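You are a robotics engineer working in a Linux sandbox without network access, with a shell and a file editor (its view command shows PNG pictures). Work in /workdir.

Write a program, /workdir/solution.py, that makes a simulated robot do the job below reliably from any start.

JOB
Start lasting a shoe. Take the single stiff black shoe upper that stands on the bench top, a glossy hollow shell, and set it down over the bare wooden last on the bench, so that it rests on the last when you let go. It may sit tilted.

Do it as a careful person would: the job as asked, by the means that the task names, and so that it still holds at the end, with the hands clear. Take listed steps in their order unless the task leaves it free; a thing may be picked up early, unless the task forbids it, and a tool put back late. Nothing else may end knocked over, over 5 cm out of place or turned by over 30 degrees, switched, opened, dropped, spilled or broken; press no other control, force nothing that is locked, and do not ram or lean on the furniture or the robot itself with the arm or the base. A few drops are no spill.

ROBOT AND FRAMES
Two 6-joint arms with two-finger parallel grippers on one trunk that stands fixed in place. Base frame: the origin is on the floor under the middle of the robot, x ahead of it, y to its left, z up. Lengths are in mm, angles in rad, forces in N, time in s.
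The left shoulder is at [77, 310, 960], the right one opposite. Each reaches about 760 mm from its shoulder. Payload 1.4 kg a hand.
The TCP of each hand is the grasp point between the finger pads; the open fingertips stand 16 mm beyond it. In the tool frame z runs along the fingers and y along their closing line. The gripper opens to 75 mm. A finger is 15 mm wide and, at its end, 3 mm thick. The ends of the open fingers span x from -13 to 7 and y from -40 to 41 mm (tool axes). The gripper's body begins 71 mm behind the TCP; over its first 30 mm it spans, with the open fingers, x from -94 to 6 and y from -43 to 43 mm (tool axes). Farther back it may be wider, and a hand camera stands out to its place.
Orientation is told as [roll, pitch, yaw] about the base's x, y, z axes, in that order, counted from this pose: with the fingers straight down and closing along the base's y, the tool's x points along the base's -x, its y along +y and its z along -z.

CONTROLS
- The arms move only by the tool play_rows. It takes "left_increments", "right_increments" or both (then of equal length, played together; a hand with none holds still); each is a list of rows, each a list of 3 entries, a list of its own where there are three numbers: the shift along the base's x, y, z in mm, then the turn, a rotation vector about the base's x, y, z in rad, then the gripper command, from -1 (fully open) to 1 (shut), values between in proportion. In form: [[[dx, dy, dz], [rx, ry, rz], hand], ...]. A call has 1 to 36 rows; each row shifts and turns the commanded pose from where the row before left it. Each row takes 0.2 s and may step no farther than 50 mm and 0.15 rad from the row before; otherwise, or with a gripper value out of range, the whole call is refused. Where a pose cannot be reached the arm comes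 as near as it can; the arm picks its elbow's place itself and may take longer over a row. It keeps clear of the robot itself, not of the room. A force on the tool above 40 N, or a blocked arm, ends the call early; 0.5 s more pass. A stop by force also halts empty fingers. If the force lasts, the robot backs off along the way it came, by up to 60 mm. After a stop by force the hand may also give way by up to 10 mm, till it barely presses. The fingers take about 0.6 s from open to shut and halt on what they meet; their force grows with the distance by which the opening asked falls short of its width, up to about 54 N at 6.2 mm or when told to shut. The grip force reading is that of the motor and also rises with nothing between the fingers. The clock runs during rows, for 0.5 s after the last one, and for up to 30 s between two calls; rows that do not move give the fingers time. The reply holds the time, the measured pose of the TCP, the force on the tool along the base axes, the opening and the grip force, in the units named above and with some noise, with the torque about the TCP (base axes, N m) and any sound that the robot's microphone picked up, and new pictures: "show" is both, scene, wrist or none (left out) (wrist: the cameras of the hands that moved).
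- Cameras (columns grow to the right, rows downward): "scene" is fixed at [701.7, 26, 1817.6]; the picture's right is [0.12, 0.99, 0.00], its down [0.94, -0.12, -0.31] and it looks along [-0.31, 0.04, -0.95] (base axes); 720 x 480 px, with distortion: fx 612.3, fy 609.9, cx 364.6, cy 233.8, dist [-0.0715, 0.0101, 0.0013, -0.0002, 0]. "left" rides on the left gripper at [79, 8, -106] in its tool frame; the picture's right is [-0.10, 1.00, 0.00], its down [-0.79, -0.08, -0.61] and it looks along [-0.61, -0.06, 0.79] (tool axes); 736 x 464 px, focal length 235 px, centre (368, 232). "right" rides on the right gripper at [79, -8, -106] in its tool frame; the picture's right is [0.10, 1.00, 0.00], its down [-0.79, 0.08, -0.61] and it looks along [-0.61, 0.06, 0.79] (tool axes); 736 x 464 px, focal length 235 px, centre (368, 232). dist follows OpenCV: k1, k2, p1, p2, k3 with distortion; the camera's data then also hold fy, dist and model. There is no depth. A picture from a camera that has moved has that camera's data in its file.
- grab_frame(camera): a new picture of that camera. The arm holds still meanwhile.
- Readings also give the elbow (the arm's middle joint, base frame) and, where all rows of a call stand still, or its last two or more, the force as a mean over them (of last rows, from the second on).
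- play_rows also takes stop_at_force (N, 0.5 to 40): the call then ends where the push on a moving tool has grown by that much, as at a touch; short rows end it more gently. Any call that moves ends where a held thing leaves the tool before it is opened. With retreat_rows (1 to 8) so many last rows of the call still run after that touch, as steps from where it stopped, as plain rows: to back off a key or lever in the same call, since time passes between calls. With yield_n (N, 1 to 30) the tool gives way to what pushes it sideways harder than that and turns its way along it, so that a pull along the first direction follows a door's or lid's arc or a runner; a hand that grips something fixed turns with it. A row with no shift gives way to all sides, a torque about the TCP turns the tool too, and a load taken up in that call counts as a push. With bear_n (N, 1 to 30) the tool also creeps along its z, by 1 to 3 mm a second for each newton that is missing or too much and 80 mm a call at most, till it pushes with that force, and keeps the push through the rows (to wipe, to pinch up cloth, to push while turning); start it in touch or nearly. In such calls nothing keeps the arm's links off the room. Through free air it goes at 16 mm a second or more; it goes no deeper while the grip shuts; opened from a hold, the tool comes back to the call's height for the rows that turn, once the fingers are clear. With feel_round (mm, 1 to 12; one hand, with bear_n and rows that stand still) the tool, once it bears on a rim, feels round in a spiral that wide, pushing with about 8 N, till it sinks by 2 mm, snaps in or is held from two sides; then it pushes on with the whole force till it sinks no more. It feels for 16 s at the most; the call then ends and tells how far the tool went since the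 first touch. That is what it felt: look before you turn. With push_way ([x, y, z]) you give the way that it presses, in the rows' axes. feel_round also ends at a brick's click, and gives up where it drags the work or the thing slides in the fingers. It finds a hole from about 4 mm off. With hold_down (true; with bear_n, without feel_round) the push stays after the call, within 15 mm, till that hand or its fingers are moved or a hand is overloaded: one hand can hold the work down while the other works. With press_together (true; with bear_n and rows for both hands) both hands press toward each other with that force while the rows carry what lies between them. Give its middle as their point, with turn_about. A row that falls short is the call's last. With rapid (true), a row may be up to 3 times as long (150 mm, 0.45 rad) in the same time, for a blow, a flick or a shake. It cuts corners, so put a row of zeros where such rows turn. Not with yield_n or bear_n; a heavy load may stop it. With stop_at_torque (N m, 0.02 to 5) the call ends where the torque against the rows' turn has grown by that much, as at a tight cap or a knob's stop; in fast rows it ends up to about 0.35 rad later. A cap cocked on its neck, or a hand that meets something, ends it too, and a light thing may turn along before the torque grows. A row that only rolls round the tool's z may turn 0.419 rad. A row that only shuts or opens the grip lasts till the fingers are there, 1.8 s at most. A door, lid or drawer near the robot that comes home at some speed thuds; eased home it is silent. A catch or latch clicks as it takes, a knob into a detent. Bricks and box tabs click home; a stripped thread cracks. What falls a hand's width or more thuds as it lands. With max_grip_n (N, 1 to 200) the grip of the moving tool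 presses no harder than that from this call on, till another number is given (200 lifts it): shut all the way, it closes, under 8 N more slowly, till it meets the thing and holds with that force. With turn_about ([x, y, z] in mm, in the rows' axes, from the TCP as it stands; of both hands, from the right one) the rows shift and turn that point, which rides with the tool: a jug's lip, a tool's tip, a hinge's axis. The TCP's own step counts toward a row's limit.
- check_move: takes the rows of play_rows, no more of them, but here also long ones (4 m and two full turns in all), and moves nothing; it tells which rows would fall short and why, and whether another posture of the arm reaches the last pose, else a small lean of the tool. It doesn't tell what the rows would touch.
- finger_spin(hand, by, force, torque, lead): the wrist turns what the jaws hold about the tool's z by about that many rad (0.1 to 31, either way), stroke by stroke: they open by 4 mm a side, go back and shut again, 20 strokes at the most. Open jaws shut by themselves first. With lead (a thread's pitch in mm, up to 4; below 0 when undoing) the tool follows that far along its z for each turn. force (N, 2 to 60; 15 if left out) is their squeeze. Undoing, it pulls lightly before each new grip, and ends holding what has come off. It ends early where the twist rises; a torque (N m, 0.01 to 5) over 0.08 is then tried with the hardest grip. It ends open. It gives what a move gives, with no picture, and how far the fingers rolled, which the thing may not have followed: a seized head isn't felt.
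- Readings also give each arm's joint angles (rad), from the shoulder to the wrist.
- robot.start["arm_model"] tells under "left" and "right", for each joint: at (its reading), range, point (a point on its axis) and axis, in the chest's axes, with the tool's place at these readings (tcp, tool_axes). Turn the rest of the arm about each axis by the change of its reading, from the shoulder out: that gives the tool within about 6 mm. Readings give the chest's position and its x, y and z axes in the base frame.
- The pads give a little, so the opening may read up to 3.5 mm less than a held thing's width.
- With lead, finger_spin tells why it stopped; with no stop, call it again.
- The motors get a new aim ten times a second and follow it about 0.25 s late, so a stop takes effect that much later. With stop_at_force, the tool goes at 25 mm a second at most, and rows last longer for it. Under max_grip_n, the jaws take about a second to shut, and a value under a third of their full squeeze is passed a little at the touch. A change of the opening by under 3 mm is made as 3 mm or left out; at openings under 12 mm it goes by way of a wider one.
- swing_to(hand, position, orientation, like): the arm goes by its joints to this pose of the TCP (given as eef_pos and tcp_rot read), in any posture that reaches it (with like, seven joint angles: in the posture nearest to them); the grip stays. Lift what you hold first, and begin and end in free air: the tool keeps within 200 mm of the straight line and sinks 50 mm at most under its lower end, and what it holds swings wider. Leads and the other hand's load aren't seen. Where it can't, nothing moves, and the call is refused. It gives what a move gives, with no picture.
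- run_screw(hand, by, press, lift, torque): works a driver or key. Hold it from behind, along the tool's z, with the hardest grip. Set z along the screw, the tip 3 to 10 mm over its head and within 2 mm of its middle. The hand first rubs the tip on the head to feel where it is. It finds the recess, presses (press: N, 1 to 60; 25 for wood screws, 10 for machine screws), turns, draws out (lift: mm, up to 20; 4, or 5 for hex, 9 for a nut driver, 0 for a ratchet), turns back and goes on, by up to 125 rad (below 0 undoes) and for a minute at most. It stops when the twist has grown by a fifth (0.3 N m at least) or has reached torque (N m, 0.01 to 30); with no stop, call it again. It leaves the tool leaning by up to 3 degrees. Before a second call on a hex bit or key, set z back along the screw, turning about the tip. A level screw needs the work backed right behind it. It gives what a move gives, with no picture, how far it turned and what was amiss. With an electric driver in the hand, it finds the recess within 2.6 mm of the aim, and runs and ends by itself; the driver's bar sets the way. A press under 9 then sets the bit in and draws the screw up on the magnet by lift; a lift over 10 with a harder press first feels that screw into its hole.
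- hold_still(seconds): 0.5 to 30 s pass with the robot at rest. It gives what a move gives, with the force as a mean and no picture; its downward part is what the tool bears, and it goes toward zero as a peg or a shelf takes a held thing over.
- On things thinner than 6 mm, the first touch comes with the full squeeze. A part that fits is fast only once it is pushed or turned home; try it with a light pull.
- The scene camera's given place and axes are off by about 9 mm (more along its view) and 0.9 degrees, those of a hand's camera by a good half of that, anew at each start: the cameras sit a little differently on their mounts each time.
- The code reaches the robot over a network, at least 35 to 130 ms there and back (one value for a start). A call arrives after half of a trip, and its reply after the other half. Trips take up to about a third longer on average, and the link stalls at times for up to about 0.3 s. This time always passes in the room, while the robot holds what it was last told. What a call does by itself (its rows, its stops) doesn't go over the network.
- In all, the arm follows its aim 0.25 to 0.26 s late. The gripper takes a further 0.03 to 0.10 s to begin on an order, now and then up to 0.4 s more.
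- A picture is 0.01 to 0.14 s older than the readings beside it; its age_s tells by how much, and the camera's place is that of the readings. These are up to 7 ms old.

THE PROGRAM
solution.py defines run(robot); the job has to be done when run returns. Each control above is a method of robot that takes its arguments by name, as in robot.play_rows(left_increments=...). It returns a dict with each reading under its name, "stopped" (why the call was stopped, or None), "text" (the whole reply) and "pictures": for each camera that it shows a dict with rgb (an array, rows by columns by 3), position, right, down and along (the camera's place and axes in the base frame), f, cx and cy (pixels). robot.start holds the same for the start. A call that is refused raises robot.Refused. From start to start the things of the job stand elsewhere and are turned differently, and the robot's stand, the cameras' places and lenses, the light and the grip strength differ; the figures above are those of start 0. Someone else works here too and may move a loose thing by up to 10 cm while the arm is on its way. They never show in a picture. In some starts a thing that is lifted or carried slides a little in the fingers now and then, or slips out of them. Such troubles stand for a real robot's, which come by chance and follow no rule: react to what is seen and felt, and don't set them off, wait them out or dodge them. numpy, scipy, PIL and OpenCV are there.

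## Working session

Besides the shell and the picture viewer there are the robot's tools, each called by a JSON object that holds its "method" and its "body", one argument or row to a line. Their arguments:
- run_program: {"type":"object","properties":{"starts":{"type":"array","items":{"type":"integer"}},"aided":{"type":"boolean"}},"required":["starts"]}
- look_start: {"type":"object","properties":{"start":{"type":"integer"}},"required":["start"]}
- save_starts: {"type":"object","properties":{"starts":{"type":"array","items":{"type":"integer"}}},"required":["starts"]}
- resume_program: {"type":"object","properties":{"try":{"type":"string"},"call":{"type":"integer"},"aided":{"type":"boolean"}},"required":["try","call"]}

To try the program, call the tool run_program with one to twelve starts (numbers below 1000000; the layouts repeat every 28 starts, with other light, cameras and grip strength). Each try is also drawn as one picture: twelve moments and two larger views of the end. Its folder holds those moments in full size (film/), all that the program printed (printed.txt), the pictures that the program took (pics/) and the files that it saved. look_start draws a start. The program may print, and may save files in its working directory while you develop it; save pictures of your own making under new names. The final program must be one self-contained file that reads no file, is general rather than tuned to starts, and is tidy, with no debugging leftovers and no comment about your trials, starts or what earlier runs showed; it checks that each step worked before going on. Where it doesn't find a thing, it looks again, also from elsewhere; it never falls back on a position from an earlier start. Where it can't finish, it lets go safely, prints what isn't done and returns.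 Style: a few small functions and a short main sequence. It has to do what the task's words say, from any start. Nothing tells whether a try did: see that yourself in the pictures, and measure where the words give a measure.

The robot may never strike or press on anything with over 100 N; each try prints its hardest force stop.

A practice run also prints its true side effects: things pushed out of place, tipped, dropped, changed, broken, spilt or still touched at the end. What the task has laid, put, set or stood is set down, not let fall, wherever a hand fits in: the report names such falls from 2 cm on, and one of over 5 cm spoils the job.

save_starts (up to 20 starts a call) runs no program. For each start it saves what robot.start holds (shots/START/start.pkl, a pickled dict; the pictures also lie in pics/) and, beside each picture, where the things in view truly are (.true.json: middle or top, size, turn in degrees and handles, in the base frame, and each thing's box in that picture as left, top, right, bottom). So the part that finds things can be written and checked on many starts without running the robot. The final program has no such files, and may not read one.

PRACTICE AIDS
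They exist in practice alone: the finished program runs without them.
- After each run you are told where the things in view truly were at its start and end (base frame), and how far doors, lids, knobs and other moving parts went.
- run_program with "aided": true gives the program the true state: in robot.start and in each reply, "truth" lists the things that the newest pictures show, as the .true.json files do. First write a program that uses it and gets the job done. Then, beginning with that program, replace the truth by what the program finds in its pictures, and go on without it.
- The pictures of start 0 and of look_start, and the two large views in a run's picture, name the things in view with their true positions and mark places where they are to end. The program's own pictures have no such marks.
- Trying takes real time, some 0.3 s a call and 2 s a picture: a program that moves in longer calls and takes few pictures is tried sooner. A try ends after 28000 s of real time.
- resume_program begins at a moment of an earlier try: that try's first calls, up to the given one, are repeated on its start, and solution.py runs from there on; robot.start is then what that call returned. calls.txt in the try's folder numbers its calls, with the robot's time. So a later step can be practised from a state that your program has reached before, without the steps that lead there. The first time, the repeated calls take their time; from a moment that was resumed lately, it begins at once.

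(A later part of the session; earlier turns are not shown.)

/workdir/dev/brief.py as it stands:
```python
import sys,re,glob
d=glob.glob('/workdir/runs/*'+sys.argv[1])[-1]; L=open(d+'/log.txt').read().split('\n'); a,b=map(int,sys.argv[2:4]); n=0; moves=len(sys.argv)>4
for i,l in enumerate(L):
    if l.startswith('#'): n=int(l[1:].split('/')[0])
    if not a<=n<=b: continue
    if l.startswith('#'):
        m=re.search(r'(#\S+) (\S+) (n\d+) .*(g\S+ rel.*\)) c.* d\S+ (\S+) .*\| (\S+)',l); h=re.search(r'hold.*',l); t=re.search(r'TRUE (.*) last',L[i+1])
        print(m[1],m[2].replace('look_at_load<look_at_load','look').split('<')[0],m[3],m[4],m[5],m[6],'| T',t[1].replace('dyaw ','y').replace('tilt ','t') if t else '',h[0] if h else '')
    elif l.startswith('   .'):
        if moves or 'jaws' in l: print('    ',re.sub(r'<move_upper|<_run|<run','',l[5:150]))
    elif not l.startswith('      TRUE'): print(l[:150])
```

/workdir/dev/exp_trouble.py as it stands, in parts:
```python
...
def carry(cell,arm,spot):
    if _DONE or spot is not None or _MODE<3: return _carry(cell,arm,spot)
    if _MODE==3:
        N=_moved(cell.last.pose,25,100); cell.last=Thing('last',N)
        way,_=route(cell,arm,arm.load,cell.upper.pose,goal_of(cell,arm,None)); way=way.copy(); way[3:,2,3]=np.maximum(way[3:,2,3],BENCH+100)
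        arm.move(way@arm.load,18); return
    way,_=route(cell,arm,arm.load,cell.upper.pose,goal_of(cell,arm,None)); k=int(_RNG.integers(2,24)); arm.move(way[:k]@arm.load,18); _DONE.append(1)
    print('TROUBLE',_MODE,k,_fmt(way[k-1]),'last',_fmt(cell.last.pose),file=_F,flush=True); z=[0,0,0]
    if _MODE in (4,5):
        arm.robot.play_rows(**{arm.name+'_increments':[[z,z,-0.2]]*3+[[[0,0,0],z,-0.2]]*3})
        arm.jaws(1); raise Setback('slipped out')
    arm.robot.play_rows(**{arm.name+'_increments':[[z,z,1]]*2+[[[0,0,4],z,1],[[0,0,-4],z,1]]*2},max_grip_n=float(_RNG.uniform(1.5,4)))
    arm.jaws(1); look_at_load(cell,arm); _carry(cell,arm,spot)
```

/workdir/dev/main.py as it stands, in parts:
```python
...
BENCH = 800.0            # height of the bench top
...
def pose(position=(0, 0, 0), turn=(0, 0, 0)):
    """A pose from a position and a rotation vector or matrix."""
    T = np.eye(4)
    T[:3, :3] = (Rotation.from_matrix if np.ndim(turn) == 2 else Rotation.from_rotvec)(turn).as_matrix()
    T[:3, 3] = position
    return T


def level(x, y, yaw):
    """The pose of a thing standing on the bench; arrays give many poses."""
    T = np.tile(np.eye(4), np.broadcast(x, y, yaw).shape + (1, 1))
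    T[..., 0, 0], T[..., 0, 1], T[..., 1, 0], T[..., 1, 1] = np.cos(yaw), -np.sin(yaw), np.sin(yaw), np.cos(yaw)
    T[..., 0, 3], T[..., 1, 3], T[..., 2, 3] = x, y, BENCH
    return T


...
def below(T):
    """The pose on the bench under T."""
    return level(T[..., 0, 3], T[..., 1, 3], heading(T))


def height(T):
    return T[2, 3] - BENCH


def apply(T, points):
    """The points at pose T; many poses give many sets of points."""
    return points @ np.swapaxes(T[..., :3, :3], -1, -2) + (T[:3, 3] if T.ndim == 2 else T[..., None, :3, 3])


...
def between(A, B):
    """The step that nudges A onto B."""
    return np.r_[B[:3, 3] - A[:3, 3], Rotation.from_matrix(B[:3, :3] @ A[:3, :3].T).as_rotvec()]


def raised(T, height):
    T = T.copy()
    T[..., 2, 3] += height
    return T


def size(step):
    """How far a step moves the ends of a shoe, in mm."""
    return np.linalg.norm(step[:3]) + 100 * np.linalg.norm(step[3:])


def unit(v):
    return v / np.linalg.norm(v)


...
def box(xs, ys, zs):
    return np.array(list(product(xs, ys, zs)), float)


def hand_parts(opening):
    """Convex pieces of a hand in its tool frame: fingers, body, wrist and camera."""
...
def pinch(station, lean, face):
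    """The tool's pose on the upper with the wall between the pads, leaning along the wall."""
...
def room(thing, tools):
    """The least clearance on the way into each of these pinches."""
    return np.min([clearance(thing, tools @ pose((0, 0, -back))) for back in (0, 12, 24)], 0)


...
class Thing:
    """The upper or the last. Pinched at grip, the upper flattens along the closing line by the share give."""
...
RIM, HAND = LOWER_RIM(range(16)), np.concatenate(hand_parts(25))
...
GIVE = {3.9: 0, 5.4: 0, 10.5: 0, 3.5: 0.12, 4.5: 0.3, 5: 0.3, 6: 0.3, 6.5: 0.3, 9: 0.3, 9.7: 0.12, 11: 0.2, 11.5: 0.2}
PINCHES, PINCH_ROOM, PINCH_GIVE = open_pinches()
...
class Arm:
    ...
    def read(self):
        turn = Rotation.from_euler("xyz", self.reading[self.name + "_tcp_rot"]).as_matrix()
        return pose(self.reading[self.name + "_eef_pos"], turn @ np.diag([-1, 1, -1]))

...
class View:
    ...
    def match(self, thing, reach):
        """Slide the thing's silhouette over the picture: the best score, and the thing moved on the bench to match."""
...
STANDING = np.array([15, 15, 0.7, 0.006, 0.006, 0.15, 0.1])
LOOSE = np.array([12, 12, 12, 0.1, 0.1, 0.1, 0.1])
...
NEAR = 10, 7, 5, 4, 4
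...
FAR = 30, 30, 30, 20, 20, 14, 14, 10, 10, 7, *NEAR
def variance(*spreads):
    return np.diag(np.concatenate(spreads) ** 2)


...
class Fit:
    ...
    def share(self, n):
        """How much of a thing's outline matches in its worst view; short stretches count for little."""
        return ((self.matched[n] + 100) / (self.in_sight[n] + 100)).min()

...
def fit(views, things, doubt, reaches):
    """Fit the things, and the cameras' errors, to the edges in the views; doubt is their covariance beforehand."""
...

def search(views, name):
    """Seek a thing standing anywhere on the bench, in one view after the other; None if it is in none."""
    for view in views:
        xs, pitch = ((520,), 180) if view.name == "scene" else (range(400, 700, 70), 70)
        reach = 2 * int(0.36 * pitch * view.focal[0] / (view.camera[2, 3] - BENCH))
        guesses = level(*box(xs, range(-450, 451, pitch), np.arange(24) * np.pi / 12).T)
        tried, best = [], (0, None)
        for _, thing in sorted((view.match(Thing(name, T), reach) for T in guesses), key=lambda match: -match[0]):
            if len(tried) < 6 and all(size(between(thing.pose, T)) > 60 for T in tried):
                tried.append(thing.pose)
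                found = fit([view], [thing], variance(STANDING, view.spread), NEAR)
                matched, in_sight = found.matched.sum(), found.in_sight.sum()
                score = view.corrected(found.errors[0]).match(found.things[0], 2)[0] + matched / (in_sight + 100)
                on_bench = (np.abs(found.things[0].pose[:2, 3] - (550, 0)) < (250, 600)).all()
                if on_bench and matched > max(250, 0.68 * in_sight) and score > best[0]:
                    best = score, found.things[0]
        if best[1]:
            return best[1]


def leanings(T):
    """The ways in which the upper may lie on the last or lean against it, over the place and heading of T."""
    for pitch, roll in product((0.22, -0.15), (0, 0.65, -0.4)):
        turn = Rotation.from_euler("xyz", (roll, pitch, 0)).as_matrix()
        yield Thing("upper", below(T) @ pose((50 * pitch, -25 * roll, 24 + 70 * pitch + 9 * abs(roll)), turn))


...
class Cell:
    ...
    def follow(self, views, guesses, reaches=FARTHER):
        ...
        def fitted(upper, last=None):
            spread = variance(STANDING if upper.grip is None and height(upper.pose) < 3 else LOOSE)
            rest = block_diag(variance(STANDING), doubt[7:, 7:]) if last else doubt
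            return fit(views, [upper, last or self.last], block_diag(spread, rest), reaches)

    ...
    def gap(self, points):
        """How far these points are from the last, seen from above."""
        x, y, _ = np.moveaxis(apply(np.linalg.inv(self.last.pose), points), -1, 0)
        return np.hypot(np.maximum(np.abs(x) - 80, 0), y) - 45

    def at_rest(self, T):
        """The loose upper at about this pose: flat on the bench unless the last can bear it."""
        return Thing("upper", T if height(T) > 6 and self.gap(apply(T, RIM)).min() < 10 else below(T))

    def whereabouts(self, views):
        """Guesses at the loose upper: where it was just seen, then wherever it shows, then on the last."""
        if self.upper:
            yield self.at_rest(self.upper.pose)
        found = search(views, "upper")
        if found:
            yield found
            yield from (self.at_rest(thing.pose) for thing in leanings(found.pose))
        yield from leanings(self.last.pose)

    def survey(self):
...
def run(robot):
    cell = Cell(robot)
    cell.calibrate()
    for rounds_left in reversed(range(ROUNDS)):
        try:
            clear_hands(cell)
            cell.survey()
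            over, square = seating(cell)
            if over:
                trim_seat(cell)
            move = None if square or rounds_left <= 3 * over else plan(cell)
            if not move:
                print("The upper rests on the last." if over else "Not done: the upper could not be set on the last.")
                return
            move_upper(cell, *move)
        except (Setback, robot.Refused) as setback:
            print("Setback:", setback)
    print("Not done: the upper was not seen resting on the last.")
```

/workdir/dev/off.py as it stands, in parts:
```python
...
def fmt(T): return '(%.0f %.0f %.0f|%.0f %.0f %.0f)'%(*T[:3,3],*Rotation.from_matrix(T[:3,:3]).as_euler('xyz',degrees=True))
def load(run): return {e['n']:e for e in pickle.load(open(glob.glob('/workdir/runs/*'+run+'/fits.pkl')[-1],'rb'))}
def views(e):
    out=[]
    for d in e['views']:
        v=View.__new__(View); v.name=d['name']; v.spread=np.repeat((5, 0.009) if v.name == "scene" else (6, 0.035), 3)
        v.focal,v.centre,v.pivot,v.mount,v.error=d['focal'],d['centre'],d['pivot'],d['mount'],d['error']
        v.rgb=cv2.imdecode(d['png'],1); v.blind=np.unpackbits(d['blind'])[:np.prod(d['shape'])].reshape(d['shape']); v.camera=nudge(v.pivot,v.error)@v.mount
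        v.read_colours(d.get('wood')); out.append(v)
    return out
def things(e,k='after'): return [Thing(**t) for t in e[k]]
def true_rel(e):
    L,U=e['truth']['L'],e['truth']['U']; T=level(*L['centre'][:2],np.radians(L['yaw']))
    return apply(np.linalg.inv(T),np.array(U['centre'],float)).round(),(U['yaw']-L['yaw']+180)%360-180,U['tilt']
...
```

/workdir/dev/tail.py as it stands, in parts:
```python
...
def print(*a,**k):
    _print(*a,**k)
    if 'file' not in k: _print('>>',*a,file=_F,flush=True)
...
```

View /workdir/runs/032_start50400/film.png

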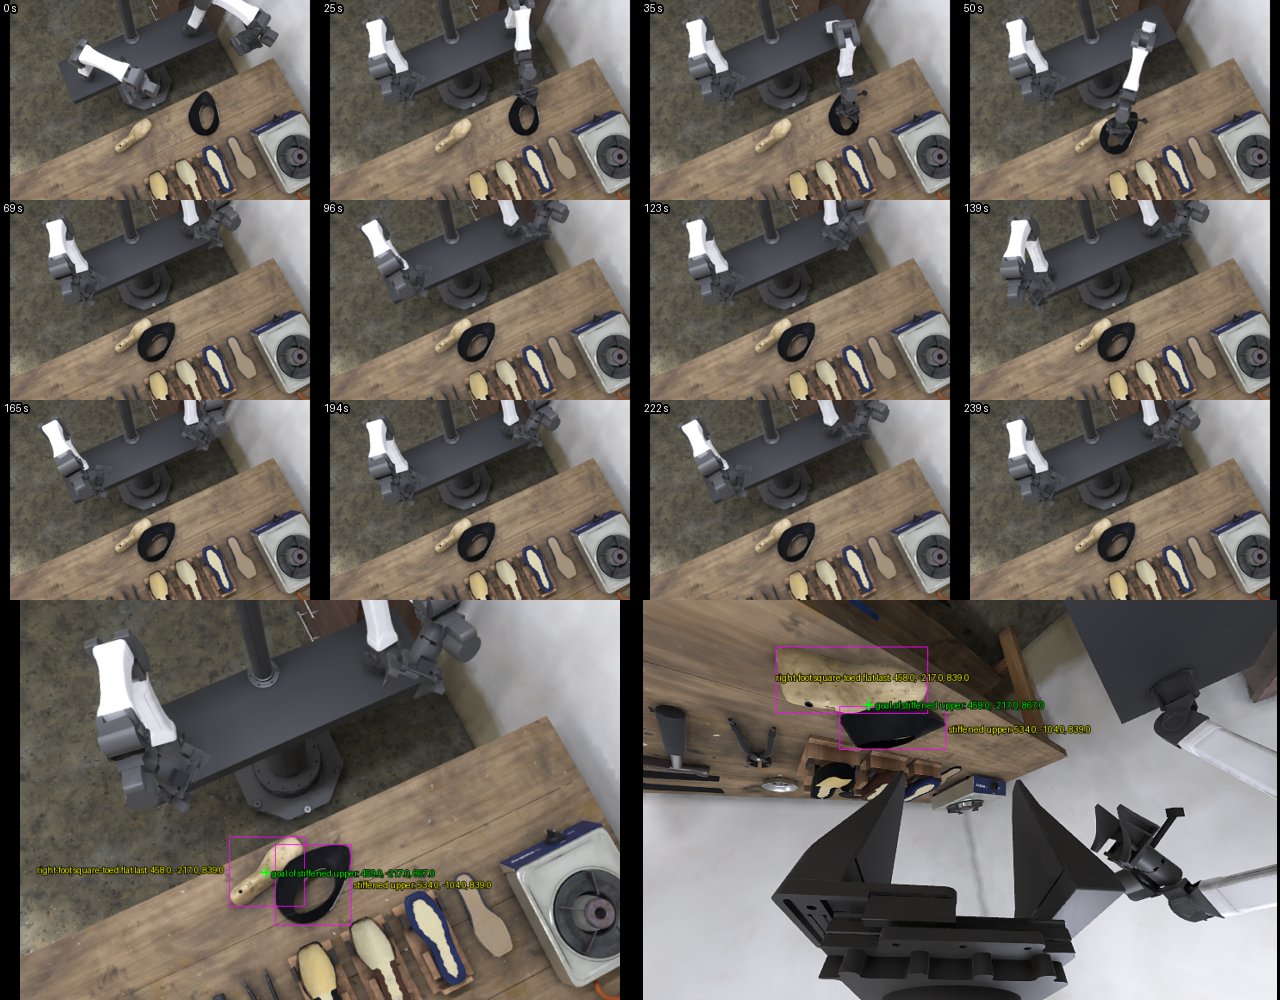

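```bash
cd /workdir/dev; python3 brief.py 032_start50400 5 12 | cut -c1-190; grep TROUBLE ../runs/032*/log.txt; python3 brief.py 032_start50419 14 40 | cut -c1-190; python3 brief.py 032_start56005 5 14 | cut -c1-190
```

```text
#5/32 lift n1 g0.01 rel(377 -169 31|-3 -3 38) 0.95 0.88 | T c[375, -164, 59] y38 t4 hold(-2 -2 -1|-3 1 -4)
TROUBLE 4 19 (487 -109 897|0 0 117) last (456 -220 800|0 0 107)
     36 57.5 jaws<carry l 3 [545.6, -125.4, 944.4] F [0.2, 0.3, -0.2] w 0.8 0.1 
>> Setback: slipped out
     37 59.1 jaws<let_go<clear_hands l 3 [545.7, -125.4, 944.4] F [1.4, 0.8, 1.1] w 24.7 0.0 
#6/40 caught n7 g0.00 rel(29 -20 64|28 14 -2) 0.17 0.88 | T c[86, -106, 39] y4 t16 
     41 62.4 jaws<shut<let_go l 3 [545.6, -125.5, 944.4] F [0.0, 0.8, 0.0] w 0.0 35.8 
#7/47 survey n8 g0.00 rel(26 -25 69|22 16 -4) 0.16 0.80 | T c[86, -106, 39] y4 t16 
>> Setback: the upper was not found
#8/52 survey n7 g0.00 rel(30 -25 64|28 14 -4) 0.18 0.81 | T c[86, -106, 39] y4 t16 
>> Setback: the upper was not found
#9/57 survey n7 g0.00 rel(47 -22 66|24 10 -6) 0.17 0.83 | T c[86, -106, 39] y4 t16 
>> Setback: the upper was not found
#10/62 survey n7 g0.00 rel(30 -26 65|26 14 -4) 0.17 0.82 | T c[86, -106, 39] y4 t16 
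>> Setback: the upper was not found
#11/67 survey n7 g0.00 rel(30 -26 64|28 14 -4) 0.18 0.81 | T c[86, -106, 39] y4 t16 
>> Setback: the upper was not found
#12/72 survey n7 g0.00 rel(47 -22 66|24 10 -5) 0.17 0.83 | T c[86, -106, 39] y4 t16 
>> Setback: the upper was not found
../runs/032_start39200/log.txt:TROUBLE 0 (502 182 800|0 -0 149) -> (501 231 800|0 0 159)
../runs/032_start39213/log.txt:TROUBLE 0 (498 122 800|-0 -0 -131) -> (499 190 800|0 0 -138)
../runs/032_start42005/log.txt:TROUBLE 1 (463 260 800|0 -0 -176) -> (467 287 800|0 0 175)
../runs/032_start42008/log.txt:TROUBLE 1 (520 206 800|0 -0 126) -> (515 186 800|0 0 123)
../runs/032_start44803/log.txt:TROUBLE 2 (545 -51 800|-0 0 -178) -> (551 -108 800|0 0 -176)
../runs/032_start44810/log.txt:TROUBLE 2 (476 -181 800|-0 0 129) -> (470 -221 800|0 0 142)
../runs/032_start47604/log.txt:TROUBLE 3 (492 -156 800|0 0 35) -> (464 -231 800|0 0 28)
../runs/032_start47617/log.txt:TROUBLE 3 (440 -106 799|-0 -0 -22) -> (463 -128 800|0 0 -21)
../runs/032_start50400/log.txt:TROUBLE 4 19 (487 -109 897|0 0 117) last (456 -220 800|0 0 107)
../runs/032_start50419/log.txt:TROUBLE 4 22 (469 -136 897|0 0 -108) last (464 -158 800|-0 -1 -101)
../runs/032_start53207/log.txt:TROUBLE 5 3 (532 -19 830|0 0 132) last (525 -274 800|0 0 141)
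../runs/032_start56005/log.txt:TROUBLE 6 19 (434 -27 897|0 0 125) last (462 -143 800|-0 -0 74)
#14/82 survey n1 g0.00 rel(-278 -30 4|-0 0 -35) 0.86 0.93 | T c[-279, -34, 29] y-34 t0 
PLAN right 12 None near/far 385 660
     83 88.9 jaws<pick r 3 [238.6, -250.1, 1107.8] F [-1.1, 0.5, 0.7] w 25.2 0.2 
#15/88 pick n1 g0.00 rel(-278 -30 3|-0 0 -34) 0.90 1.00 | T c[-279, -34, 29] y-34 t0 
#16/92 pick n1 g0.00 rel(-278 -30 3|-0 0 -34) 0.92 0.96 | T c[-279, -34, 29] y-34 t0 
#17/100 pick n1 g0.00 rel(-278 -30 3|-0 0 -34) 0.93 0.98 | T c[-279, -34, 29] y-34 t0 
     101 107.2 jaws<shut<lift r 3 [554.9, 111.6, 838.9] F [-4.8, -4.9, 0.4] w 1.6 18.1 
#18/105 lift n1 g0.00 rel(-272 -24 25|1 -1 -35) 0.97 1.00 | T c[-274, -27, 50] y-35 t2 hold(-3 3 -2|-0 -1 1)
TROUBLE 4 22 (469 -136 897|0 0 -108) last (464 -158 800|-0 -1 -101)
     108 120.9 jaws<carry r 3 [520.1, -120.2, 944.4] F [3.6, 0.7, -0.1] w 0.0 0.1 
>> Setback: slipped out
     109 122.3 jaws<let_go<clear_hands r 3 [520.2, -120.5, 944.4] F [2.3, 0.8, 0.0] w 25.0 0.1 
#19/112 caught n6 g0.00 rel(-27 7 23|-2 -10 -14) 0.87 0.78 | T c[-32, 10, 49] y-13 t10 
     113 125.4 jaws<shut<let_go r 3 [518.4, -120.7, 942.7] F [1.0, 0.4, -1.1] w 0.0 31.5 
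#20/119 survey n2 g0.00 rel(-29 9 25|-2 -11 -14) 0.86 0.75 | T c[-32, 10, 49] y-13 t10 
PLAN None
>> The upper rests on the last.

#5/32 lift n1 g0.05 rel(397 124 30|-3 -2 109) 0.92 0.96 | T c[396, 128, 61] y108 t4 hold(-3 -1 0|-1 -0 -4)
TROUBLE 6 19 (434 -27 897|0 0 125) last (462 -143 800|-0 -0 74)
     35 52.2 jaws<carry l 3 [496.3, -36.6, 948.7] F [-2.1, 1.5, 1.2] w 2.0 15.7 
#6/38 carry n1 g0.06 rel(110 59 87|-1 -1 50) 0.92 0.95 | T c[109, 61, 120] y50 t2 hold(-3 -1 1|-0 -0 -5)
#7/42 carry n12 g0.07 rel(20 7 99|0 -0 2) 0.75 0.84 | T c[20, 7, 132] y2 t1 hold(-4 -1 3|-0 -1 -5)
#8/49 set_down n1 g0.04 rel(12 6 83|7 15 -1) 0.89 0.91 | T c[20, 4, 112] y0 t17 hold(-2 -1 -1|-1 -0 -6)
#9/55 set_down n1 g0.05 rel(16 7 57|6 16 1) 0.87 0.85 | T c[24, 4, 85] y3 t17 hold(-2 -1 1|-1 -0 -6)
#10/62 set_down n12 g0.05 rel(16 5 45|7 15 1) 0.80 0.88 | T c[23, 3, 72] y2 t17 hold(-2 -1 1|-1 -0 -6)
#11/69 set_down n1 g0.04 rel(16 5 48|6 15 1) 0.82 0.90 | T c[23, 3, 75] y2 t17 hold(-3 -1 1|-1 -0 -6)
     70 89.6 jaws<stays<settle l 3 [499.4, -174.7, 911.5] F [1.1, -1.0, 1.2] w 5.8 0.1 
#12/73 stays n4 g0.00 rel(15 -18 36|39 10 8) 0.97 0.77 | T c[22, -33, 56] y10 t40 
     74 91.7 jaws<let_go l 3 [502.8, -176.4, 917.5] F [0.9, -0.4, 1.9] w 24.5 0.1 
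#13/77 caught n2 g0.00 rel(14 -15 37|39 9 9) 0.95 0.67 | T c[20, -32, 57] y11 t41 
#14/81 caught n2 g0.00 rel(15 -15 36|39 10 9) 0.98 0.74 | T c[21, -31, 57] y11 t41 
```

```bash
cd /workdir/dev; cat > broom.py <<'EOF'
from off import *
import main as M
E=lambda p,e: pose(p,Rotation.from_euler('xyz',e,degrees=True).as_matrix())
Bs=[E((-10,11.2,14),(-5,-6,5.7)),E((-12,9.4,16),(-3,-5,4.4)),E((-16,11.9,14),(-3,-5,5.8)),E((-29,9,25),(-2,-11,-14))]
choices = np.array(list(product(GIVE, np.radians(range(-50, 41, 10)), (1, -1))))
P=np.array([pinch(*c) for c in choices]); ok=room(Thing('upper',np.eye(4)),P)>7.5; choices=choices[ok]
last=Thing('last',np.eye(4))
def signed(tools):
    # true penetration test: inside the last?
    return room(last,tools)
for opening in (25,16,12):
    M.HAND_SKIN=np.concatenate([np.linspace(a, b, int(np.linalg.norm(a - b) / 6) + 2) for part in hand_parts(opening)[:5] for a, b in combinations(part, 2)])
    for B in Bs:
        r=room(last,B@PINCHES); o=np.argsort(-r)[:6]
        print(opening,' '.join('%d(s%.1f l%.0f f%d):%.1f'%(k,choices[k,0],np.degrees(choices[k,1]),choices[k,2],r[k]) for k in o))
EOF
python3 broom.py
```

```text
25 48(s6.5 l0 f1):0.7 61(s9.7 l20 f-1):0.7 63(s11.0 l-30 f1):0.7 58(s9.7 l-20 f1):0.6 40(s5.0 l40 f-1):0.6 60(s9.7 l10 f-1):0.6
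25 69(s11.5 l10 f-1):0.8 58(s9.7 l-20 f1):0.8 22(s3.5 l-20 f1):0.7 21(s3.5 l-30 f1):0.7 28(s4.5 l-10 f1):0.7 16(s10.5 l-20 f1):0.6
25 65(s11.0 l0 f-1):0.9 33(s5.0 l-30 f1):0.8 24(s3.5 l10 f-1):0.7 15(s10.5 l-30 f1):0.7 42(s6.0 l0 f1):0.7 61(s9.7 l20 f-1):0.7
25 50(s6.5 l40 f-1):1.6 40(s5.0 l40 f-1):1.2 7(s5.4 l-10 f1):1.0 9(s5.4 l10 f1):1.0 5(s3.9 l20 f-1):0.8 46(s6.0 l40 f-1):0.8
16 26(s4.5 l-30 f1):1.0 46(s6.0 l40 f-1):0.8 32(s4.5 l30 f-1):0.8 5(s3.9 l20 f-1):0.8 9(s5.4 l10 f1):0.8 2(s3.9 l-20 f1):0.7
16 36(s5.0 l0 f1):0.9 2(s3.9 l-20 f1):0.8 7(s5.4 l-10 f1):0.7 21(s3.5 l-30 f1):0.7 40(s5.0 l40 f-1):0.7 53(s9.0 l10 f-1):0.7
16 24(s3.5 l10 f-1):0.8 39(s5.0 l30 f-1):0.7 11(s5.4 l30 f-1):0.7 9(s5.4 l10 f1):0.7 8(s5.4 l0 f1):0.7 26(s4.5 l-30 f1):0.6
16 50(s6.5 l40 f-1):5.0 49(s6.5 l30 f-1):3.6 46(s6.0 l40 f-1):2.0 12(s5.4 l40 f-1):1.7 28(s4.5 l-10 f1):1.4 30(s4.5 l10 f-1):1.2
12 25(s4.5 l-40 f1):0.9 36(s5.0 l0 f1):0.8 28(s4.5 l-10 f1):0.8 30(s4.5 l10 f-1):0.7 21(s3.5 l-30 f1):0.7 8(s5.4 l0 f1):0.7
12 36(s5.0 l0 f1):1.1 32(s4.5 l30 f-1):1.0 21(s3.5 l-30 f1):0.9 1(s3.9 l-30 f1):0.9 38(s5.0 l20 f-1):0.8 12(s5.4 l40 f-1):0.8
12 9(s5.4 l10 f1):1.1 40(s5.0 l40 f-1):0.8 26(s4.5 l-30 f1):0.8 35(s5.0 l-10 f1):0.7 32(s4.5 l30 f-1):0.7 2(s3.9 l-20 f1):0.7
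12 50(s6.5 l40 f-1):6.7 49(s6.5 l30 f-1):5.4 46(s6.0 l40 f-1):3.6 12(s5.4 l40 f-1):3.1 45(s6.0 l30 f-1):2.8 9(s5.4 l10 f1):2.8
```

```bash
cd /workdir/dev; cat > tilt.py <<'EOF'
from off import *
import time
E=load('032_start50400')
for n in (7,8,9):
    e=E[n]; V=views(e); L=things(e)[1]; print('true',true_rel(e))
    view=V[0]; name='upper'
    xs, pitch = ((520,), 180)
    reach = 2 * int(0.36 * pitch * view.focal[0] / (view.camera[2, 3] - BENCH))
    guesses = level(*box(xs, range(-450, 451, pitch), np.arange(24) * np.pi / 12).T)
    tried=[]
    for sc, thing in sorted((view.match(Thing(name, T), reach) for T in guesses), key=lambda match: -match[0]):
        if len(tried) < 6 and all(size(between(thing.pose, T)) > 60 for T in tried):
            tried.append(thing.pose); s='%.2f %s'%(sc,fmt(np.linalg.inv(L.pose)@thing.pose))
            for sp in (STANDING,LOOSE):
                f = fit([view], [thing], variance(sp, view.spread), NEAR); s+=' | %.2f %s'%(f.matched.sum()/f.in_sight.sum(),fmt(np.linalg.inv(L.pose)@f.things[0].pose))
            f=fit(V,[Thing('upper',raised(thing.pose,10)),L],variance(LOOSE,STANDING,*(v.spread for v in V)),FAR); s+=' || %.2f %s'%(f.share(0),fmt(np.linalg.inv(f.things[1].pose)@f.things[0].pose))
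            print(s)
EOF
python3 tilt.py
```

```text
true (array([  86., -106.,   39.]), 4.0, 16)
0.55 (83 -106 1|-0 -0 13) | 0.47 (83 -109 1|-0 -0 9) | 0.99 (83 -105 4|14 0 5) || 0.84 (81 -100 10|15 1 5)
0.38 (83 -118 1|-0 -0 -17) | 0.49 (84 -115 1|-0 -0 -5) | 0.94 (83 -112 5|14 3 3) || 0.88 (81 -100 11|15 2 4)
0.29 (56 -116 0|0 0 178) | 0.20 (57 -117 0|0 0 180) | 0.27 (55 -118 1|-13 2 -178) || 0.28 (33 -113 -3|-12 -6 -176)
0.26 (70 -94 0|-0 -0 43) | 0.28 (74 -96 0|-0 -0 25) | 0.37 (74 -95 -2|9 -3 22) || 0.81 (81 -100 10|15 1 6)
0.22 (65 -125 0|0 0 -152) | 0.16 (62 -130 0|0 0 -157) | 0.29 (61 -125 -3|-16 11 -162) || 0.30 (35 -122 -11|-17 1 -161)
0.21 (47 -120 0|-0 0 148) | 0.17 (48 -121 0|-0 0 150) | 0.18 (48 -120 1|0 -1 149) || 0.27 (27 -97 10|2 -9 160)
true (array([  86., -106.,   39.]), 4.0, 16)
0.54 (79 -111 0|-0 -0 13) | 0.48 (81 -114 0|0 -0 8) | 0.97 (81 -110 4|14 -0 4) || 0.85 (81 -100 11|15 1 5)
0.38 (82 -121 0|-0 -0 -17) | 0.49 (84 -117 0|0 0 -3) | 0.92 (83 -115 4|14 3 2) || 0.85 (81 -101 11|15 2 3)
0.29 (55 -118 0|0 0 178) | 0.20 (56 -118 0|0 0 178) | 0.26 (54 -120 1|-14 3 -180) || 0.20 (27 -108 9|-1 2 179)
0.26 (67 -99 0|-0 0 43) | 0.29 (72 -100 0|-0 -0 25) | 0.36 (71 -99 -3|7 -3 23) || 0.82 (80 -100 10|15 1 5)
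0.22 (67 -130 0|0 -0 -152) | 0.19 (64 -136 0|0 0 -154) | 0.24 (63 -131 -1|-12 8 -161) || 0.23 (33 -120 -1|-10 4 -163)
0.21 (49 -124 0|0 0 148) | 0.21 (50 -126 0|0 0 152) | 0.21 (50 -125 1|1 -1 150) || 0.29 (25 -96 13|4 -1 162)
true (array([  86., -106.,   39.]), 4.0, 16)
0.54 (87 -113 0|-0 -0 12) | 0.49 (89 -116 0|0 -0 8) | 0.97 (88 -112 4|14 0 3) || 0.89 (81 -100 8|15 2 4)
0.37 (90 -122 0|-0 -0 -18) | 0.50 (91 -118 0|0 0 -2) | 0.92 (90 -117 5|14 3 1) || 0.91 (81 -100 8|15 3 3)
0.28 (62 -119 0|0 0 177) | 0.20 (64 -120 0|0 0 177) | 0.25 (61 -121 1|-14 2 180) || 0.30 (37 -114 -2|-15 -7 -175)
0.25 (74 -101 0|-0 -0 42) | 0.28 (80 -101 0|0 -0 25) | 0.34 (79 -100 -3|8 -3 24) || 0.85 (80 -100 8|15 2 5)
0.22 (72 -135 0|0 0 -153) | 0.23 (70 -139 0|0 0 -154) | 0.26 (68 -136 2|-8 4 -160) || 0.33 (37 -122 -7|-16 -1 -162)
0.20 (56 -126 0|-0 0 147) | 0.18 (58 -127 0|0 0 151) | 0.19 (57 -127 0|1 -1 149) || 0.26 (29 -104 2|-3 -10 166)
```

```bash
cd /workdir/dev; python3 - <<'EOF'
s=open('main.py').read()
def rep(a,b):
    global s
    assert s.count(a)==1,(s.count(a),a)
    s=s.replace(a,b)
rep('''def height(T):
    return T[2, 3] - BENCH


''','')
rep('''def unit(v):''','''def stands(T):
    return size(between(T, below(T))) < 6


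def unit(v):''')
rep('''def search(views, name):
    """Seek a thing standing anywhere on the bench, in one view after the other; None if it is in none."""''','''def search(views, name, spread=STANDING):
    """Seek a thing anywhere on the bench, in one view after the other; None if it is in none."""''')
rep("found = fit([view], [thing], variance(STANDING, view.spread), NEAR)","found = fit([view], [thing], variance(spread, view.spread), NEAR)")
rep("STANDING if upper.grip is None and height(upper.pose) < 3 else LOOSE","STANDING if upper.grip is None and stands(upper.pose) else LOOSE")
rep('''Thing("upper", T if height(T) > 6 and self.gap(apply(T, RIM)).min() < 10 else below(T))''','''Thing("upper", below(T) if stands(T) or self.gap(apply(T, RIM)).min() > 10 else T)''')
rep('''        """Guesses at the loose upper: where it was just seen, then wherever it shows, then on the last."""
        if self.upper:
            yield self.at_rest(self.upper.pose)
        found = search(views, "upper")
        if found:
            yield found
            yield from (self.at_rest(thing.pose) for thing in leanings(found.pose))
        yield from leanings(self.last.pose)
''','''        """Guesses at the loose upper: where it was just seen, wherever it shows standing or tilted, then on the last."""
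        if self.upper:
            yield self.at_rest(self.upper.pose)
        for found in filter(None, (search(views, "upper", spread) for spread in (STANDING, LOOSE))):
            yield found
            yield from (self.at_rest(thing.pose) for thing in leanings(found.pose))
        yield from leanings(self.last.pose)
''')
rep('''            if not move:
                print("The upper rests on the last." if over else "Not done: the upper could not be set on the last.")
                return
''','''            if not move:
                print("The upper rests on the last." if square else
                      "Not done: the upper " + ("lies over the last, but leans on the bench." if over else "is out of reach."))
                return
''')
open('main.py','w').write(s)
EOF
grep -n "height(" main.py; cat main.py tail.py exp_trouble.py > ../solution.py
python3 -c "
for mode,lay in [(4,0),(4,1),(4,2),(4,3),(4,5),(4,8),(4,10),(4,11),(4,12),(4,14),(4,16),(4,18)]: print(2800*(mode+21)+lay,end=', ')"; sed -i 's/k=int(_RNG.integers(2,24))/k=int(_RNG.integers(10,23))/' exp_trouble.py; cat main.py tail.py exp_trouble.py > ../solution.py
```

```text
70000, 70001, 70002, 70003, 70005, 70008, 70010, 70011, 70012, 70014, 70016, 70018, 
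```

{"method": "run_program", "body": {
  "starts": [70000,70001,70002,70003,70005,70008,70010,70011,70012,70014,70016,70018],
  "aided": true
}}

```text
start 70000: the program ran to its end; ended at 210 s after 192 calls; force stops 0; side effects: none; picture: runs/033_start70000/film.png
truly, at the start (base frame, mm): stiffened upper middle [503.0, 181.0, 829.0], turned 149.0 degrees; right-foot square-toed flat last middle [458.0, -217.0, 839.0], turned 107.0 degrees; lasting margin middle [721.0, -198.0, 900.0], its own corners [[790.0, -170.0, 887.0], [672.0, -169.0, 914.0], [672.0, -222.0, 914.0], [790.0, -238.0, 887.0]], 44% lying open
truly, at the end (base frame, mm): stiffened upper middle [447.0, -197.0, 870.0], turned 108.0 degrees; right-foot square-toed flat last middle [458.0, -217.0, 839.0], turned 107.0 degrees
truly, parts that move: bench stove knob turns from 0 (shut) to 150 (open) degrees: 0 at the start, 0 to 0 on the way, 0 at the end; pincer handle turns from 0 (shut) to 42 (open) degrees: 10 at the start, 10 to 10 on the way, 10 at the end
Setback: slipped out
The upper rests on the last.

start 70001: the program ran to its end; ended at 208 s after 173 calls; force stops 0; side effects: none; picture: runs/033_start70001/film.png
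truly, at the start (base frame, mm): stiffened upper middle [547.0, 130.0, 829.0], turned 58.0 degrees; right-foot square-toed flat last middle [563.0, -179.0, 839.0], turned -112.0 degrees
truly, at the end (base frame, mm): stiffened upper middle [558.0, -151.0, 847.0], turned -145.0 degrees; right-foot square-toed flat last middle [563.0, -179.0, 839.0], turned -112.0 degrees
truly, parts that move: pincer handle turns from 0 (shut) to 42 (open) degrees: 10 at the start, 10 to 10 on the way, 10 at the end; bench stove knob turns from 0 (shut) to 150 (open) degrees: 0 at the start, 0 to 0 on the way, 0 at the end
Setback: slipped out
Not done: the upper lies over the last, but leans on the bench.

start 70002: the program ran to its end; ended at 140 s after 119 calls; force stops 0; side effects: none; picture: runs/033_start70002/film.png
truly, at the start (base frame, mm): stiffened upper middle [502.0, 130.0, 829.0], turned -7.0 degrees; right-foot square-toed flat last middle [455.0, -223.0, 839.0], turned 108.0 degrees
truly, at the end (base frame, mm): stiffened upper middle [592.0, -115.0, 831.0], turned 109.0 degrees; right-foot square-toed flat last middle [455.0, -223.0, 839.0], turned 108.0 degrees
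truly, parts that move: bench stove knob turns from 0 (shut) to 150 (open) degrees: 0 at the start, 0 to 0 on the way, 0 at the end; pincer handle turns from 0 (shut) to 42 (open) degrees: 10 at the start, 10 to 10 on the way, 10 at the end
Setback: slipped out
Not done: the upper is out of reach.

start 70003: the program ran to its end; ended at 310 s after 262 calls; force stops 0; side effects: none; picture: runs/033_start70003/film.png
truly, at the start (base frame, mm): stiffened upper middle [530.0, 177.0, 829.0], turned 114.0 degrees; right-foot square-toed flat last middle [546.0, -48.0, 839.0], turned -178.0 degrees
truly, at the end (base frame, mm): stiffened upper middle [521.0, -47.0, 869.0], turned -177.0 degrees; right-foot square-toed flat last middle [546.0, -48.0, 839.0], turned -178.0 degrees
truly, parts that move: bench stove knob turns from 0 (shut) to 150 (open) degrees: 0 at the start, 0 to 0 on the way, 0 at the end; pincer handle turns from 0 (shut) to 42 (open) degrees: 10 at the start, 10 to 10 on the way, 10 at the end
Setback: slipped out
The upper rests on the last.

start 70005: the program ran to its end; ended at 225 s after 195 calls; force stops 0; side effects: none; picture: runs/033_start70005/film.png
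truly, at the start (base frame, mm): stiffened upper middle [458.0, 269.0, 829.0], turned -176.0 degrees; right-foot square-toed flat last middle [460.0, -139.0, 839.0], turned 73.0 degrees; lasting margin middle [671.0, -148.0, 900.0], its own corners [[740.0, -120.0, 887.0], [622.0, -119.0, 914.0], [622.0, -172.0, 914.0], [740.0, -188.0, 887.0]], 44% lying open; lasting margin middle [671.0, -2.0, 901.0], its own corners [[740.0, 37.0, 887.0], [622.0, 22.0, 915.0], [622.0, -31.0, 916.0], [740.0, -31.0, 887.0]], 49% lying open
truly, at the end (base frame, mm): stiffened upper middle [468.0, -111.0, 867.0], turned 71.0 degrees; right-foot square-toed flat last middle [460.0, -140.0, 839.0], turned 73.0 degrees
truly, parts that move: bench stove knob turns from 0 (shut) to 150 (open) degrees: 0 at the start, 0 to 0 on the way, 0 at the end; pincer handle turns from 0 (shut) to 42 (open) degrees: 10 at the start, 10 to 10 on the way, 10 at the end; heel tack slides from 0 (shut) to 10 (open) mm: 0 at the start, 0 to 0 on the way, 0 at the end
Setback: slipped out
The upper rests on the last.

start 70008: the program ran to its end; ended at 122 s after 105 calls; force stops 0; side effects: none; picture: runs/033_start70008/film.png
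truly, at the start (base frame, mm): stiffened upper middle [514.0, 211.0, 829.0], turned 126.0 degrees; right-foot square-toed flat last middle [508.0, -149.0, 839.0], turned -131.0 degrees
truly, at the end (base frame, mm): stiffened upper middle [522.0, -134.0, 846.0], turned -145.0 degrees; right-foot square-toed flat last middle [508.0, -149.0, 839.0], turned -131.0 degrees
truly, parts that move: bench stove knob turns from 0 (shut) to 150 (open) degrees: 0 at the start, 0 to 0 on the way, 0 at the end; pincer handle turns from 0 (shut) to 42 (open) degrees: 10 at the start, 10 to 10 on the way, 10 at the end
Setback: slipped out
Not done: the upper lies over the last, but leans on the bench.

start 70010: the program ran to its end; ended at 324 s after 279 calls; force stops 0; side effects: none; picture: runs/033_start70010/film.png
truly, at the start (base frame, mm): stiffened upper middle [499.0, 238.0, 829.0], turned -120.0 degrees; right-foot square-toed flat last middle [471.0, -174.0, 839.0], turned 129.0 degrees
truly, at the end (base frame, mm): stiffened upper middle [453.0, -157.0, 869.0], turned 129.0 degrees; right-foot square-toed flat last middle [470.0, -174.0, 839.0], turned 128.0 degrees
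truly, parts that move: bench stove knob turns from 0 (shut) to 150 (open) degrees: 0 at the start, 0 to 0 on the way, 0 at the end; pincer handle turns from 0 (shut) to 42 (open) degrees: 10 at the start, 10 to 10 on the way, 10 at the end
Setback: the upper was not found
Setback: slipped out
The upper rests on the last.

start 70011: the program ran to its end; ended at 126 s after 107 calls; force stops 0; side effects: none; picture: runs/033_start70011/film.png
truly, at the start (base frame, mm): stiffened upper middle [500.0, 160.0, 829.0], turned 12.0 degrees; right-foot square-toed flat last middle [526.0, -158.0, 839.0], turned -142.0 degrees
truly, at the end (base frame, mm): stiffened upper middle [604.0, -71.0, 862.0], turned -74.0 degrees; right-foot square-toed flat last middle [526.0, -158.0, 839.0], turned -142.0 degrees
truly, parts that move: bench stove knob turns from 0 (shut) to 150 (open) degrees: 0 at the start, 0 to 0 on the way, 0 at the end; pincer handle turns from 0 (shut) to 42 (open) degrees: 10 at the start, 10 to 10 on the way, 10 at the end
Setback: slipped out
Not done: the upper is out of reach.

start 70012: the program ran to its end; ended at 199 s after 188 calls; force stops 0; side effects: none; picture: runs/033_start70012/film.png
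truly, at the start (base frame, mm): stiffened upper middle [553.0, 145.0, 829.0], turned 77.0 degrees; right-foot square-toed flat last middle [518.0, -128.0, 839.0], turned 103.0 degrees
truly, at the end (base frame, mm): stiffened upper middle [545.0, -103.0, 857.0], turned 113.0 degrees; right-foot square-toed flat last middle [518.0, -128.0, 839.0], turned 103.0 degrees
truly, parts that move: bench stove knob turns from 0 (shut) to 150 (open) degrees: 0 at the start, 0 to 0 on the way, 0 at the end; pincer handle turns from 0 (shut) to 42 (open) degrees: 10 at the start, 10 to 10 on the way, 10 at the end; heel tack slides from 0 (shut) to 10 (open) mm: 0 at the start, 0 to 0 on the way, 0 at the end
Setback: slipped out
Not done: the upper lies over the last, but leans on the bench.

start 70014: the program ran to its end; ended at 221 s after 204 calls; force stops 0; side effects: none; picture: runs/033_start70014/film.png
truly, at the start (base frame, mm): stiffened upper middle [548.0, 146.0, 829.0], turned -5.0 degrees; right-foot square-toed flat last middle [578.0, -142.0, 839.0], turned 129.0 degrees
truly, at the end (base frame, mm): stiffened upper middle [558.0, -125.0, 868.0], turned 131.0 degrees; right-foot square-toed flat last middle [578.0, -142.0, 839.0], turned 129.0 degrees
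truly, parts that move: bench stove knob turns from 0 (shut) to 150 (open) degrees: 0 at the start, 0 to 0 on the way, 0 at the end; pincer handle turns from 0 (shut) to 42 (open) degrees: 10 at the start, 10 to 10 on the way, 10 at the end
Setback: slipped out
The upper rests on the last.

start 70016: the program ran to its end; ended at 315 s after 250 calls; force stops 0; side effects: none; picture: runs/033_start70016/film.png
truly, at the start (base frame, mm): stiffened upper middle [560.0, 295.0, 829.0], turned 96.0 degrees; right-foot square-toed flat last middle [482.0, -158.0, 839.0], turned -150.0 degrees
truly, at the end (base frame, mm): stiffened upper middle [462.0, -169.0, 869.0], turned -149.0 degrees; right-foot square-toed flat last middle [482.0, -158.0, 839.0], turned -150.0 degrees
truly, parts that move: bench stove knob turns from 0 (shut) to 150 (open) degrees: 0 at the start, 0 to 0 on the way, 0 at the end; pincer handle turns from 0 (shut) to 42 (open) degrees: 10 at the start, 10 to 10 on the way, 10 at the end
Setback: slipped out
The upper rests on the last.

start 70018: the program ran to its end; ended at 361 s after 156 calls; force stops 0; side effects: upper stack on the floor; upper stack was dropped, not set down; picture: runs/033_start70018/film.png
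truly, at the start (base frame, mm): stiffened upper middle [456.0, 55.0, 829.0], turned 124.0 degrees; right-foot square-toed flat last middle [469.0, -208.0, 839.0], turned 24.0 degrees; lasting margin middle [671.0, -148.0, 900.0], its own corners [[740.0, -120.0, 887.0], [622.0, -119.0, 914.0], [622.0, -172.0, 914.0], [740.0, -188.0, 887.0]], 44% lying open; lasting margin middle [671.0, -2.0, 901.0], its own corners [[740.0, 37.0, 887.0], [622.0, 22.0, 915.0], [622.0, -31.0, 916.0], [740.0, -31.0, 887.0]], 49% lying open
truly, at the end (base frame, mm): stiffened upper middle [221.0, 215.0, 56.0], turned -138.0 degrees; right-foot square-toed flat last middle [469.0, -208.0, 839.0], turned 24.0 degrees
truly, parts that move: pincer handle turns from 0 (shut) to 42 (open) degrees: 10 at the start, 10 to 10 on the way, 10 at the end
Setback: slipped out
Setback: the upper was not found
Setback: the upper was not found
Setback: the upper was not found
Setback: the upper was not found
Setback: the upper was not found
Setback: the upper was not found
Setback: the upper was not found
Setback: the upper was not found
Setback: the upper was not found
Setback: the upper was not found
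Setback: the upper was not found
Setback: the upper was not found
Not done: the upper was not seen resting on the last.
```

```bash
cd /workdir/dev; python3 brief.py 033_start70010 1 10 | cut -c1-190; for s in 70001 70002 70008 70011 70012 70018; do echo $s; grep TROUBLE ../runs/033_start$s/log.txt; grep -A1 "^#" ../runs/033_start$s/log.txt | tail -2 | cut -c1-200; done; python3 - <<'EOF'
import cv2,numpy as np
ims=[cv2.imread('/workdir/runs/033_start%d/film.png'%s)[600:1000,20:620] for s in (70001,70002,70008,70011,70012,70018)]
cv2.imwrite('a.png',np.vstack([np.hstack(ims[:3]),np.hstack(ims[3:])]))
EOF
```

```text
#1/9 survey n2 g0.00 rel(301 -287 1|-0 -0 111) 0.93 0.69 | T c[303, -281, 29] y111 t0 
PLAN left 13 None near/far 385 685
     10 22.9 jaws<pick l 3 [237.7, 250.5, 1107.6] F [1.1, -0.3, -0.2] w 24.0 0.0 
#2/15 pick n8 g0.00 rel(302 -288 1|-0 0 109) 0.26 0.65 | T c[303, -281, 29] y111 t0 
>> Setback: the upper was not found
     16 32.6 jaws<let_go<clear_hands l 3 [479.6, 218.3, 901.4] F [4.5, -3.7, -2.0] w 24.0 0.0 
#3/19 caught n7 g0.00 rel(302 -288 1|-0 -0 110) 0.28 0.82 | T c[303, -281, 29] y111 t0 
     20 36.2 jaws<shut<let_go l 3 [477.4, 219.6, 904.1] F [4.4, -2.5, -1.5] w 0.0 0.0 
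#4/26 survey n2 g0.00 rel(301 -286 2|-0 -0 112) 0.99 0.77 | T c[303, -281, 29] y111 t0 
PLAN left 11 (515 40 800|0 0 150) near/far 385 685
     27 49.6 jaws<pick l 3 [237.9, 250.2, 1107.8] F [0.1, -0.1, 0.1] w 26.6 0.0 
#5/32 pick n2 g0.00 rel(301 -285 2|-0 -0 111) 0.94 0.74 | T c[303, -281, 29] y111 t0 
#6/36 pick n2 g0.00 rel(301 -286 2|-0 -0 111) 0.98 0.78 | T c[303, -281, 29] y111 t0 
#7/43 pick n2 g0.00 rel(300 -287 2|-0 0 111) 0.97 0.74 | T c[303, -281, 29] y111 t0 
     44 68.9 jaws<shut<lift l 3 [543.3, 257.3, 869.3] F [-3.3, -0.8, 1.4] w 1.9 10.5 
#8/48 lift n2 g0.04 rel(296 -288 33|1 -1 111) 0.99 0.73 | T c[298, -283, 58] y111 t1 hold(-1 2 -2|-1 -0 1)
#9/52 carry n2 g0.02 rel(212 -232 33|-1 -0 68) 0.98 0.73 | T c[217, -228, 56] y67 t1 hold(1 2 -2|0 2 3)
#10/56 carry n2 g0.00 rel(133 -173 34|-0 -1 23) 0.98 0.69 | T c[138, -171, 59] y21 t2 hold(-0 3 -2|0 1 2)
70001
TROUBLE 4 22 (542 -162 897|0 0 -116) last (558 -181 801|-1 -0 -112)
#30/173 survey n1 0s U(564 -162 821|22 2 -146) g0.00 rel(-21 -3 21|22 3 -34) c[-26, -13, 47] d5/1 0.89 s875/875 l499/575 r631/661 | 0.90 s244/276 l220/229 r273/315
      TRUE c[-24, -15, 47] dyaw -33 tilt 24 last [563.0, -179.0, 839.0] -112.0
70002
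TROUBLE 4 14 (518 -97 897|0 0 99) last (446 -222 801|0 0 108)
#20/119 survey n2 1s U(589 -113 801|-0 -0 109) g0.00 rel(58 -170 1|-0 -0 0) c[58, -170, 30] d195/1 0.99 s975/975 l744/752 r811/821 | 0.81 s443/568 l416/463 r643/717
      TRUE c[60, -164, 31] dyaw 1 tilt 2 last [455.0, -223.0, 839.0] 108.0
70008
TROUBLE 4 22 (505 -134 897|0 0 -128) last (512 -151 799|0 0 -130)
#18/105 survey n2 0s U(526 -139 818|6 -7 -145) g0.00 rel(-19 2 19|6 -7 -15) c[-23, 1, 47] d4/0 1.00 s916/916 l459/461 r629/629 | 0.66 s228/277 l178/320 r301/311
      TRUE c[-21, 1, 46] dyaw -14 tilt 9 last [508.0, -149.0, 839.0] -131.0
70011
TROUBLE 4 16 (554 -70 897|0 0 -69) last (530 -153 799|-0 -0 -140)
#18/107 survey n2 12s U(596 -70 837|-24 -6 -73) g0.00 rel(-104 -22 39|-24 -6 67) c[-116, -20, 65] d266/0 0.91 s964/964 l376/423 r655/657 | 0.90 s391/430 l360/410 r472/499
      TRUE c[-115, -21, 62] dyaw 68 tilt 25 last [526.0, -158.0, 839.0] -142.0
70012
TROUBLE 4 10 (468 63 896|0 0 128) last (516 -131 800|0 0 103)
#33/188 survey n1 0s U(528 -115 835|40 9 111) g0.00 rel(11 -16 36|40 9 8) c[17, -34, 58] d1/0 0.95 s907/907 l478/488 r360/382 | 0.95 s162/175 l231/240 r465/490
      TRUE c[18, -32, 57] dyaw 10 tilt 41 last [518.0, -128.0, 839.0] 103.0
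70018
TROUBLE 4 12 (444 -77 892|0 0 34) last (474 -217 800|0 -0 26)
#28/156 survey n7 16s U(501 -235 890|16 -10 27) g0.00 rel(27 -23 90|16 -10 1) c[22, -31, 117] d333/12 0.10 s0/930 l273/674 r57/655 | 0.93 s276/276 l565/612 r272/272
      TRUE c[-55, 487, -744] dyaw -162 tilt 13 last [469.0, -208.0, 839.0] 24.0 ! the upper was not found
```

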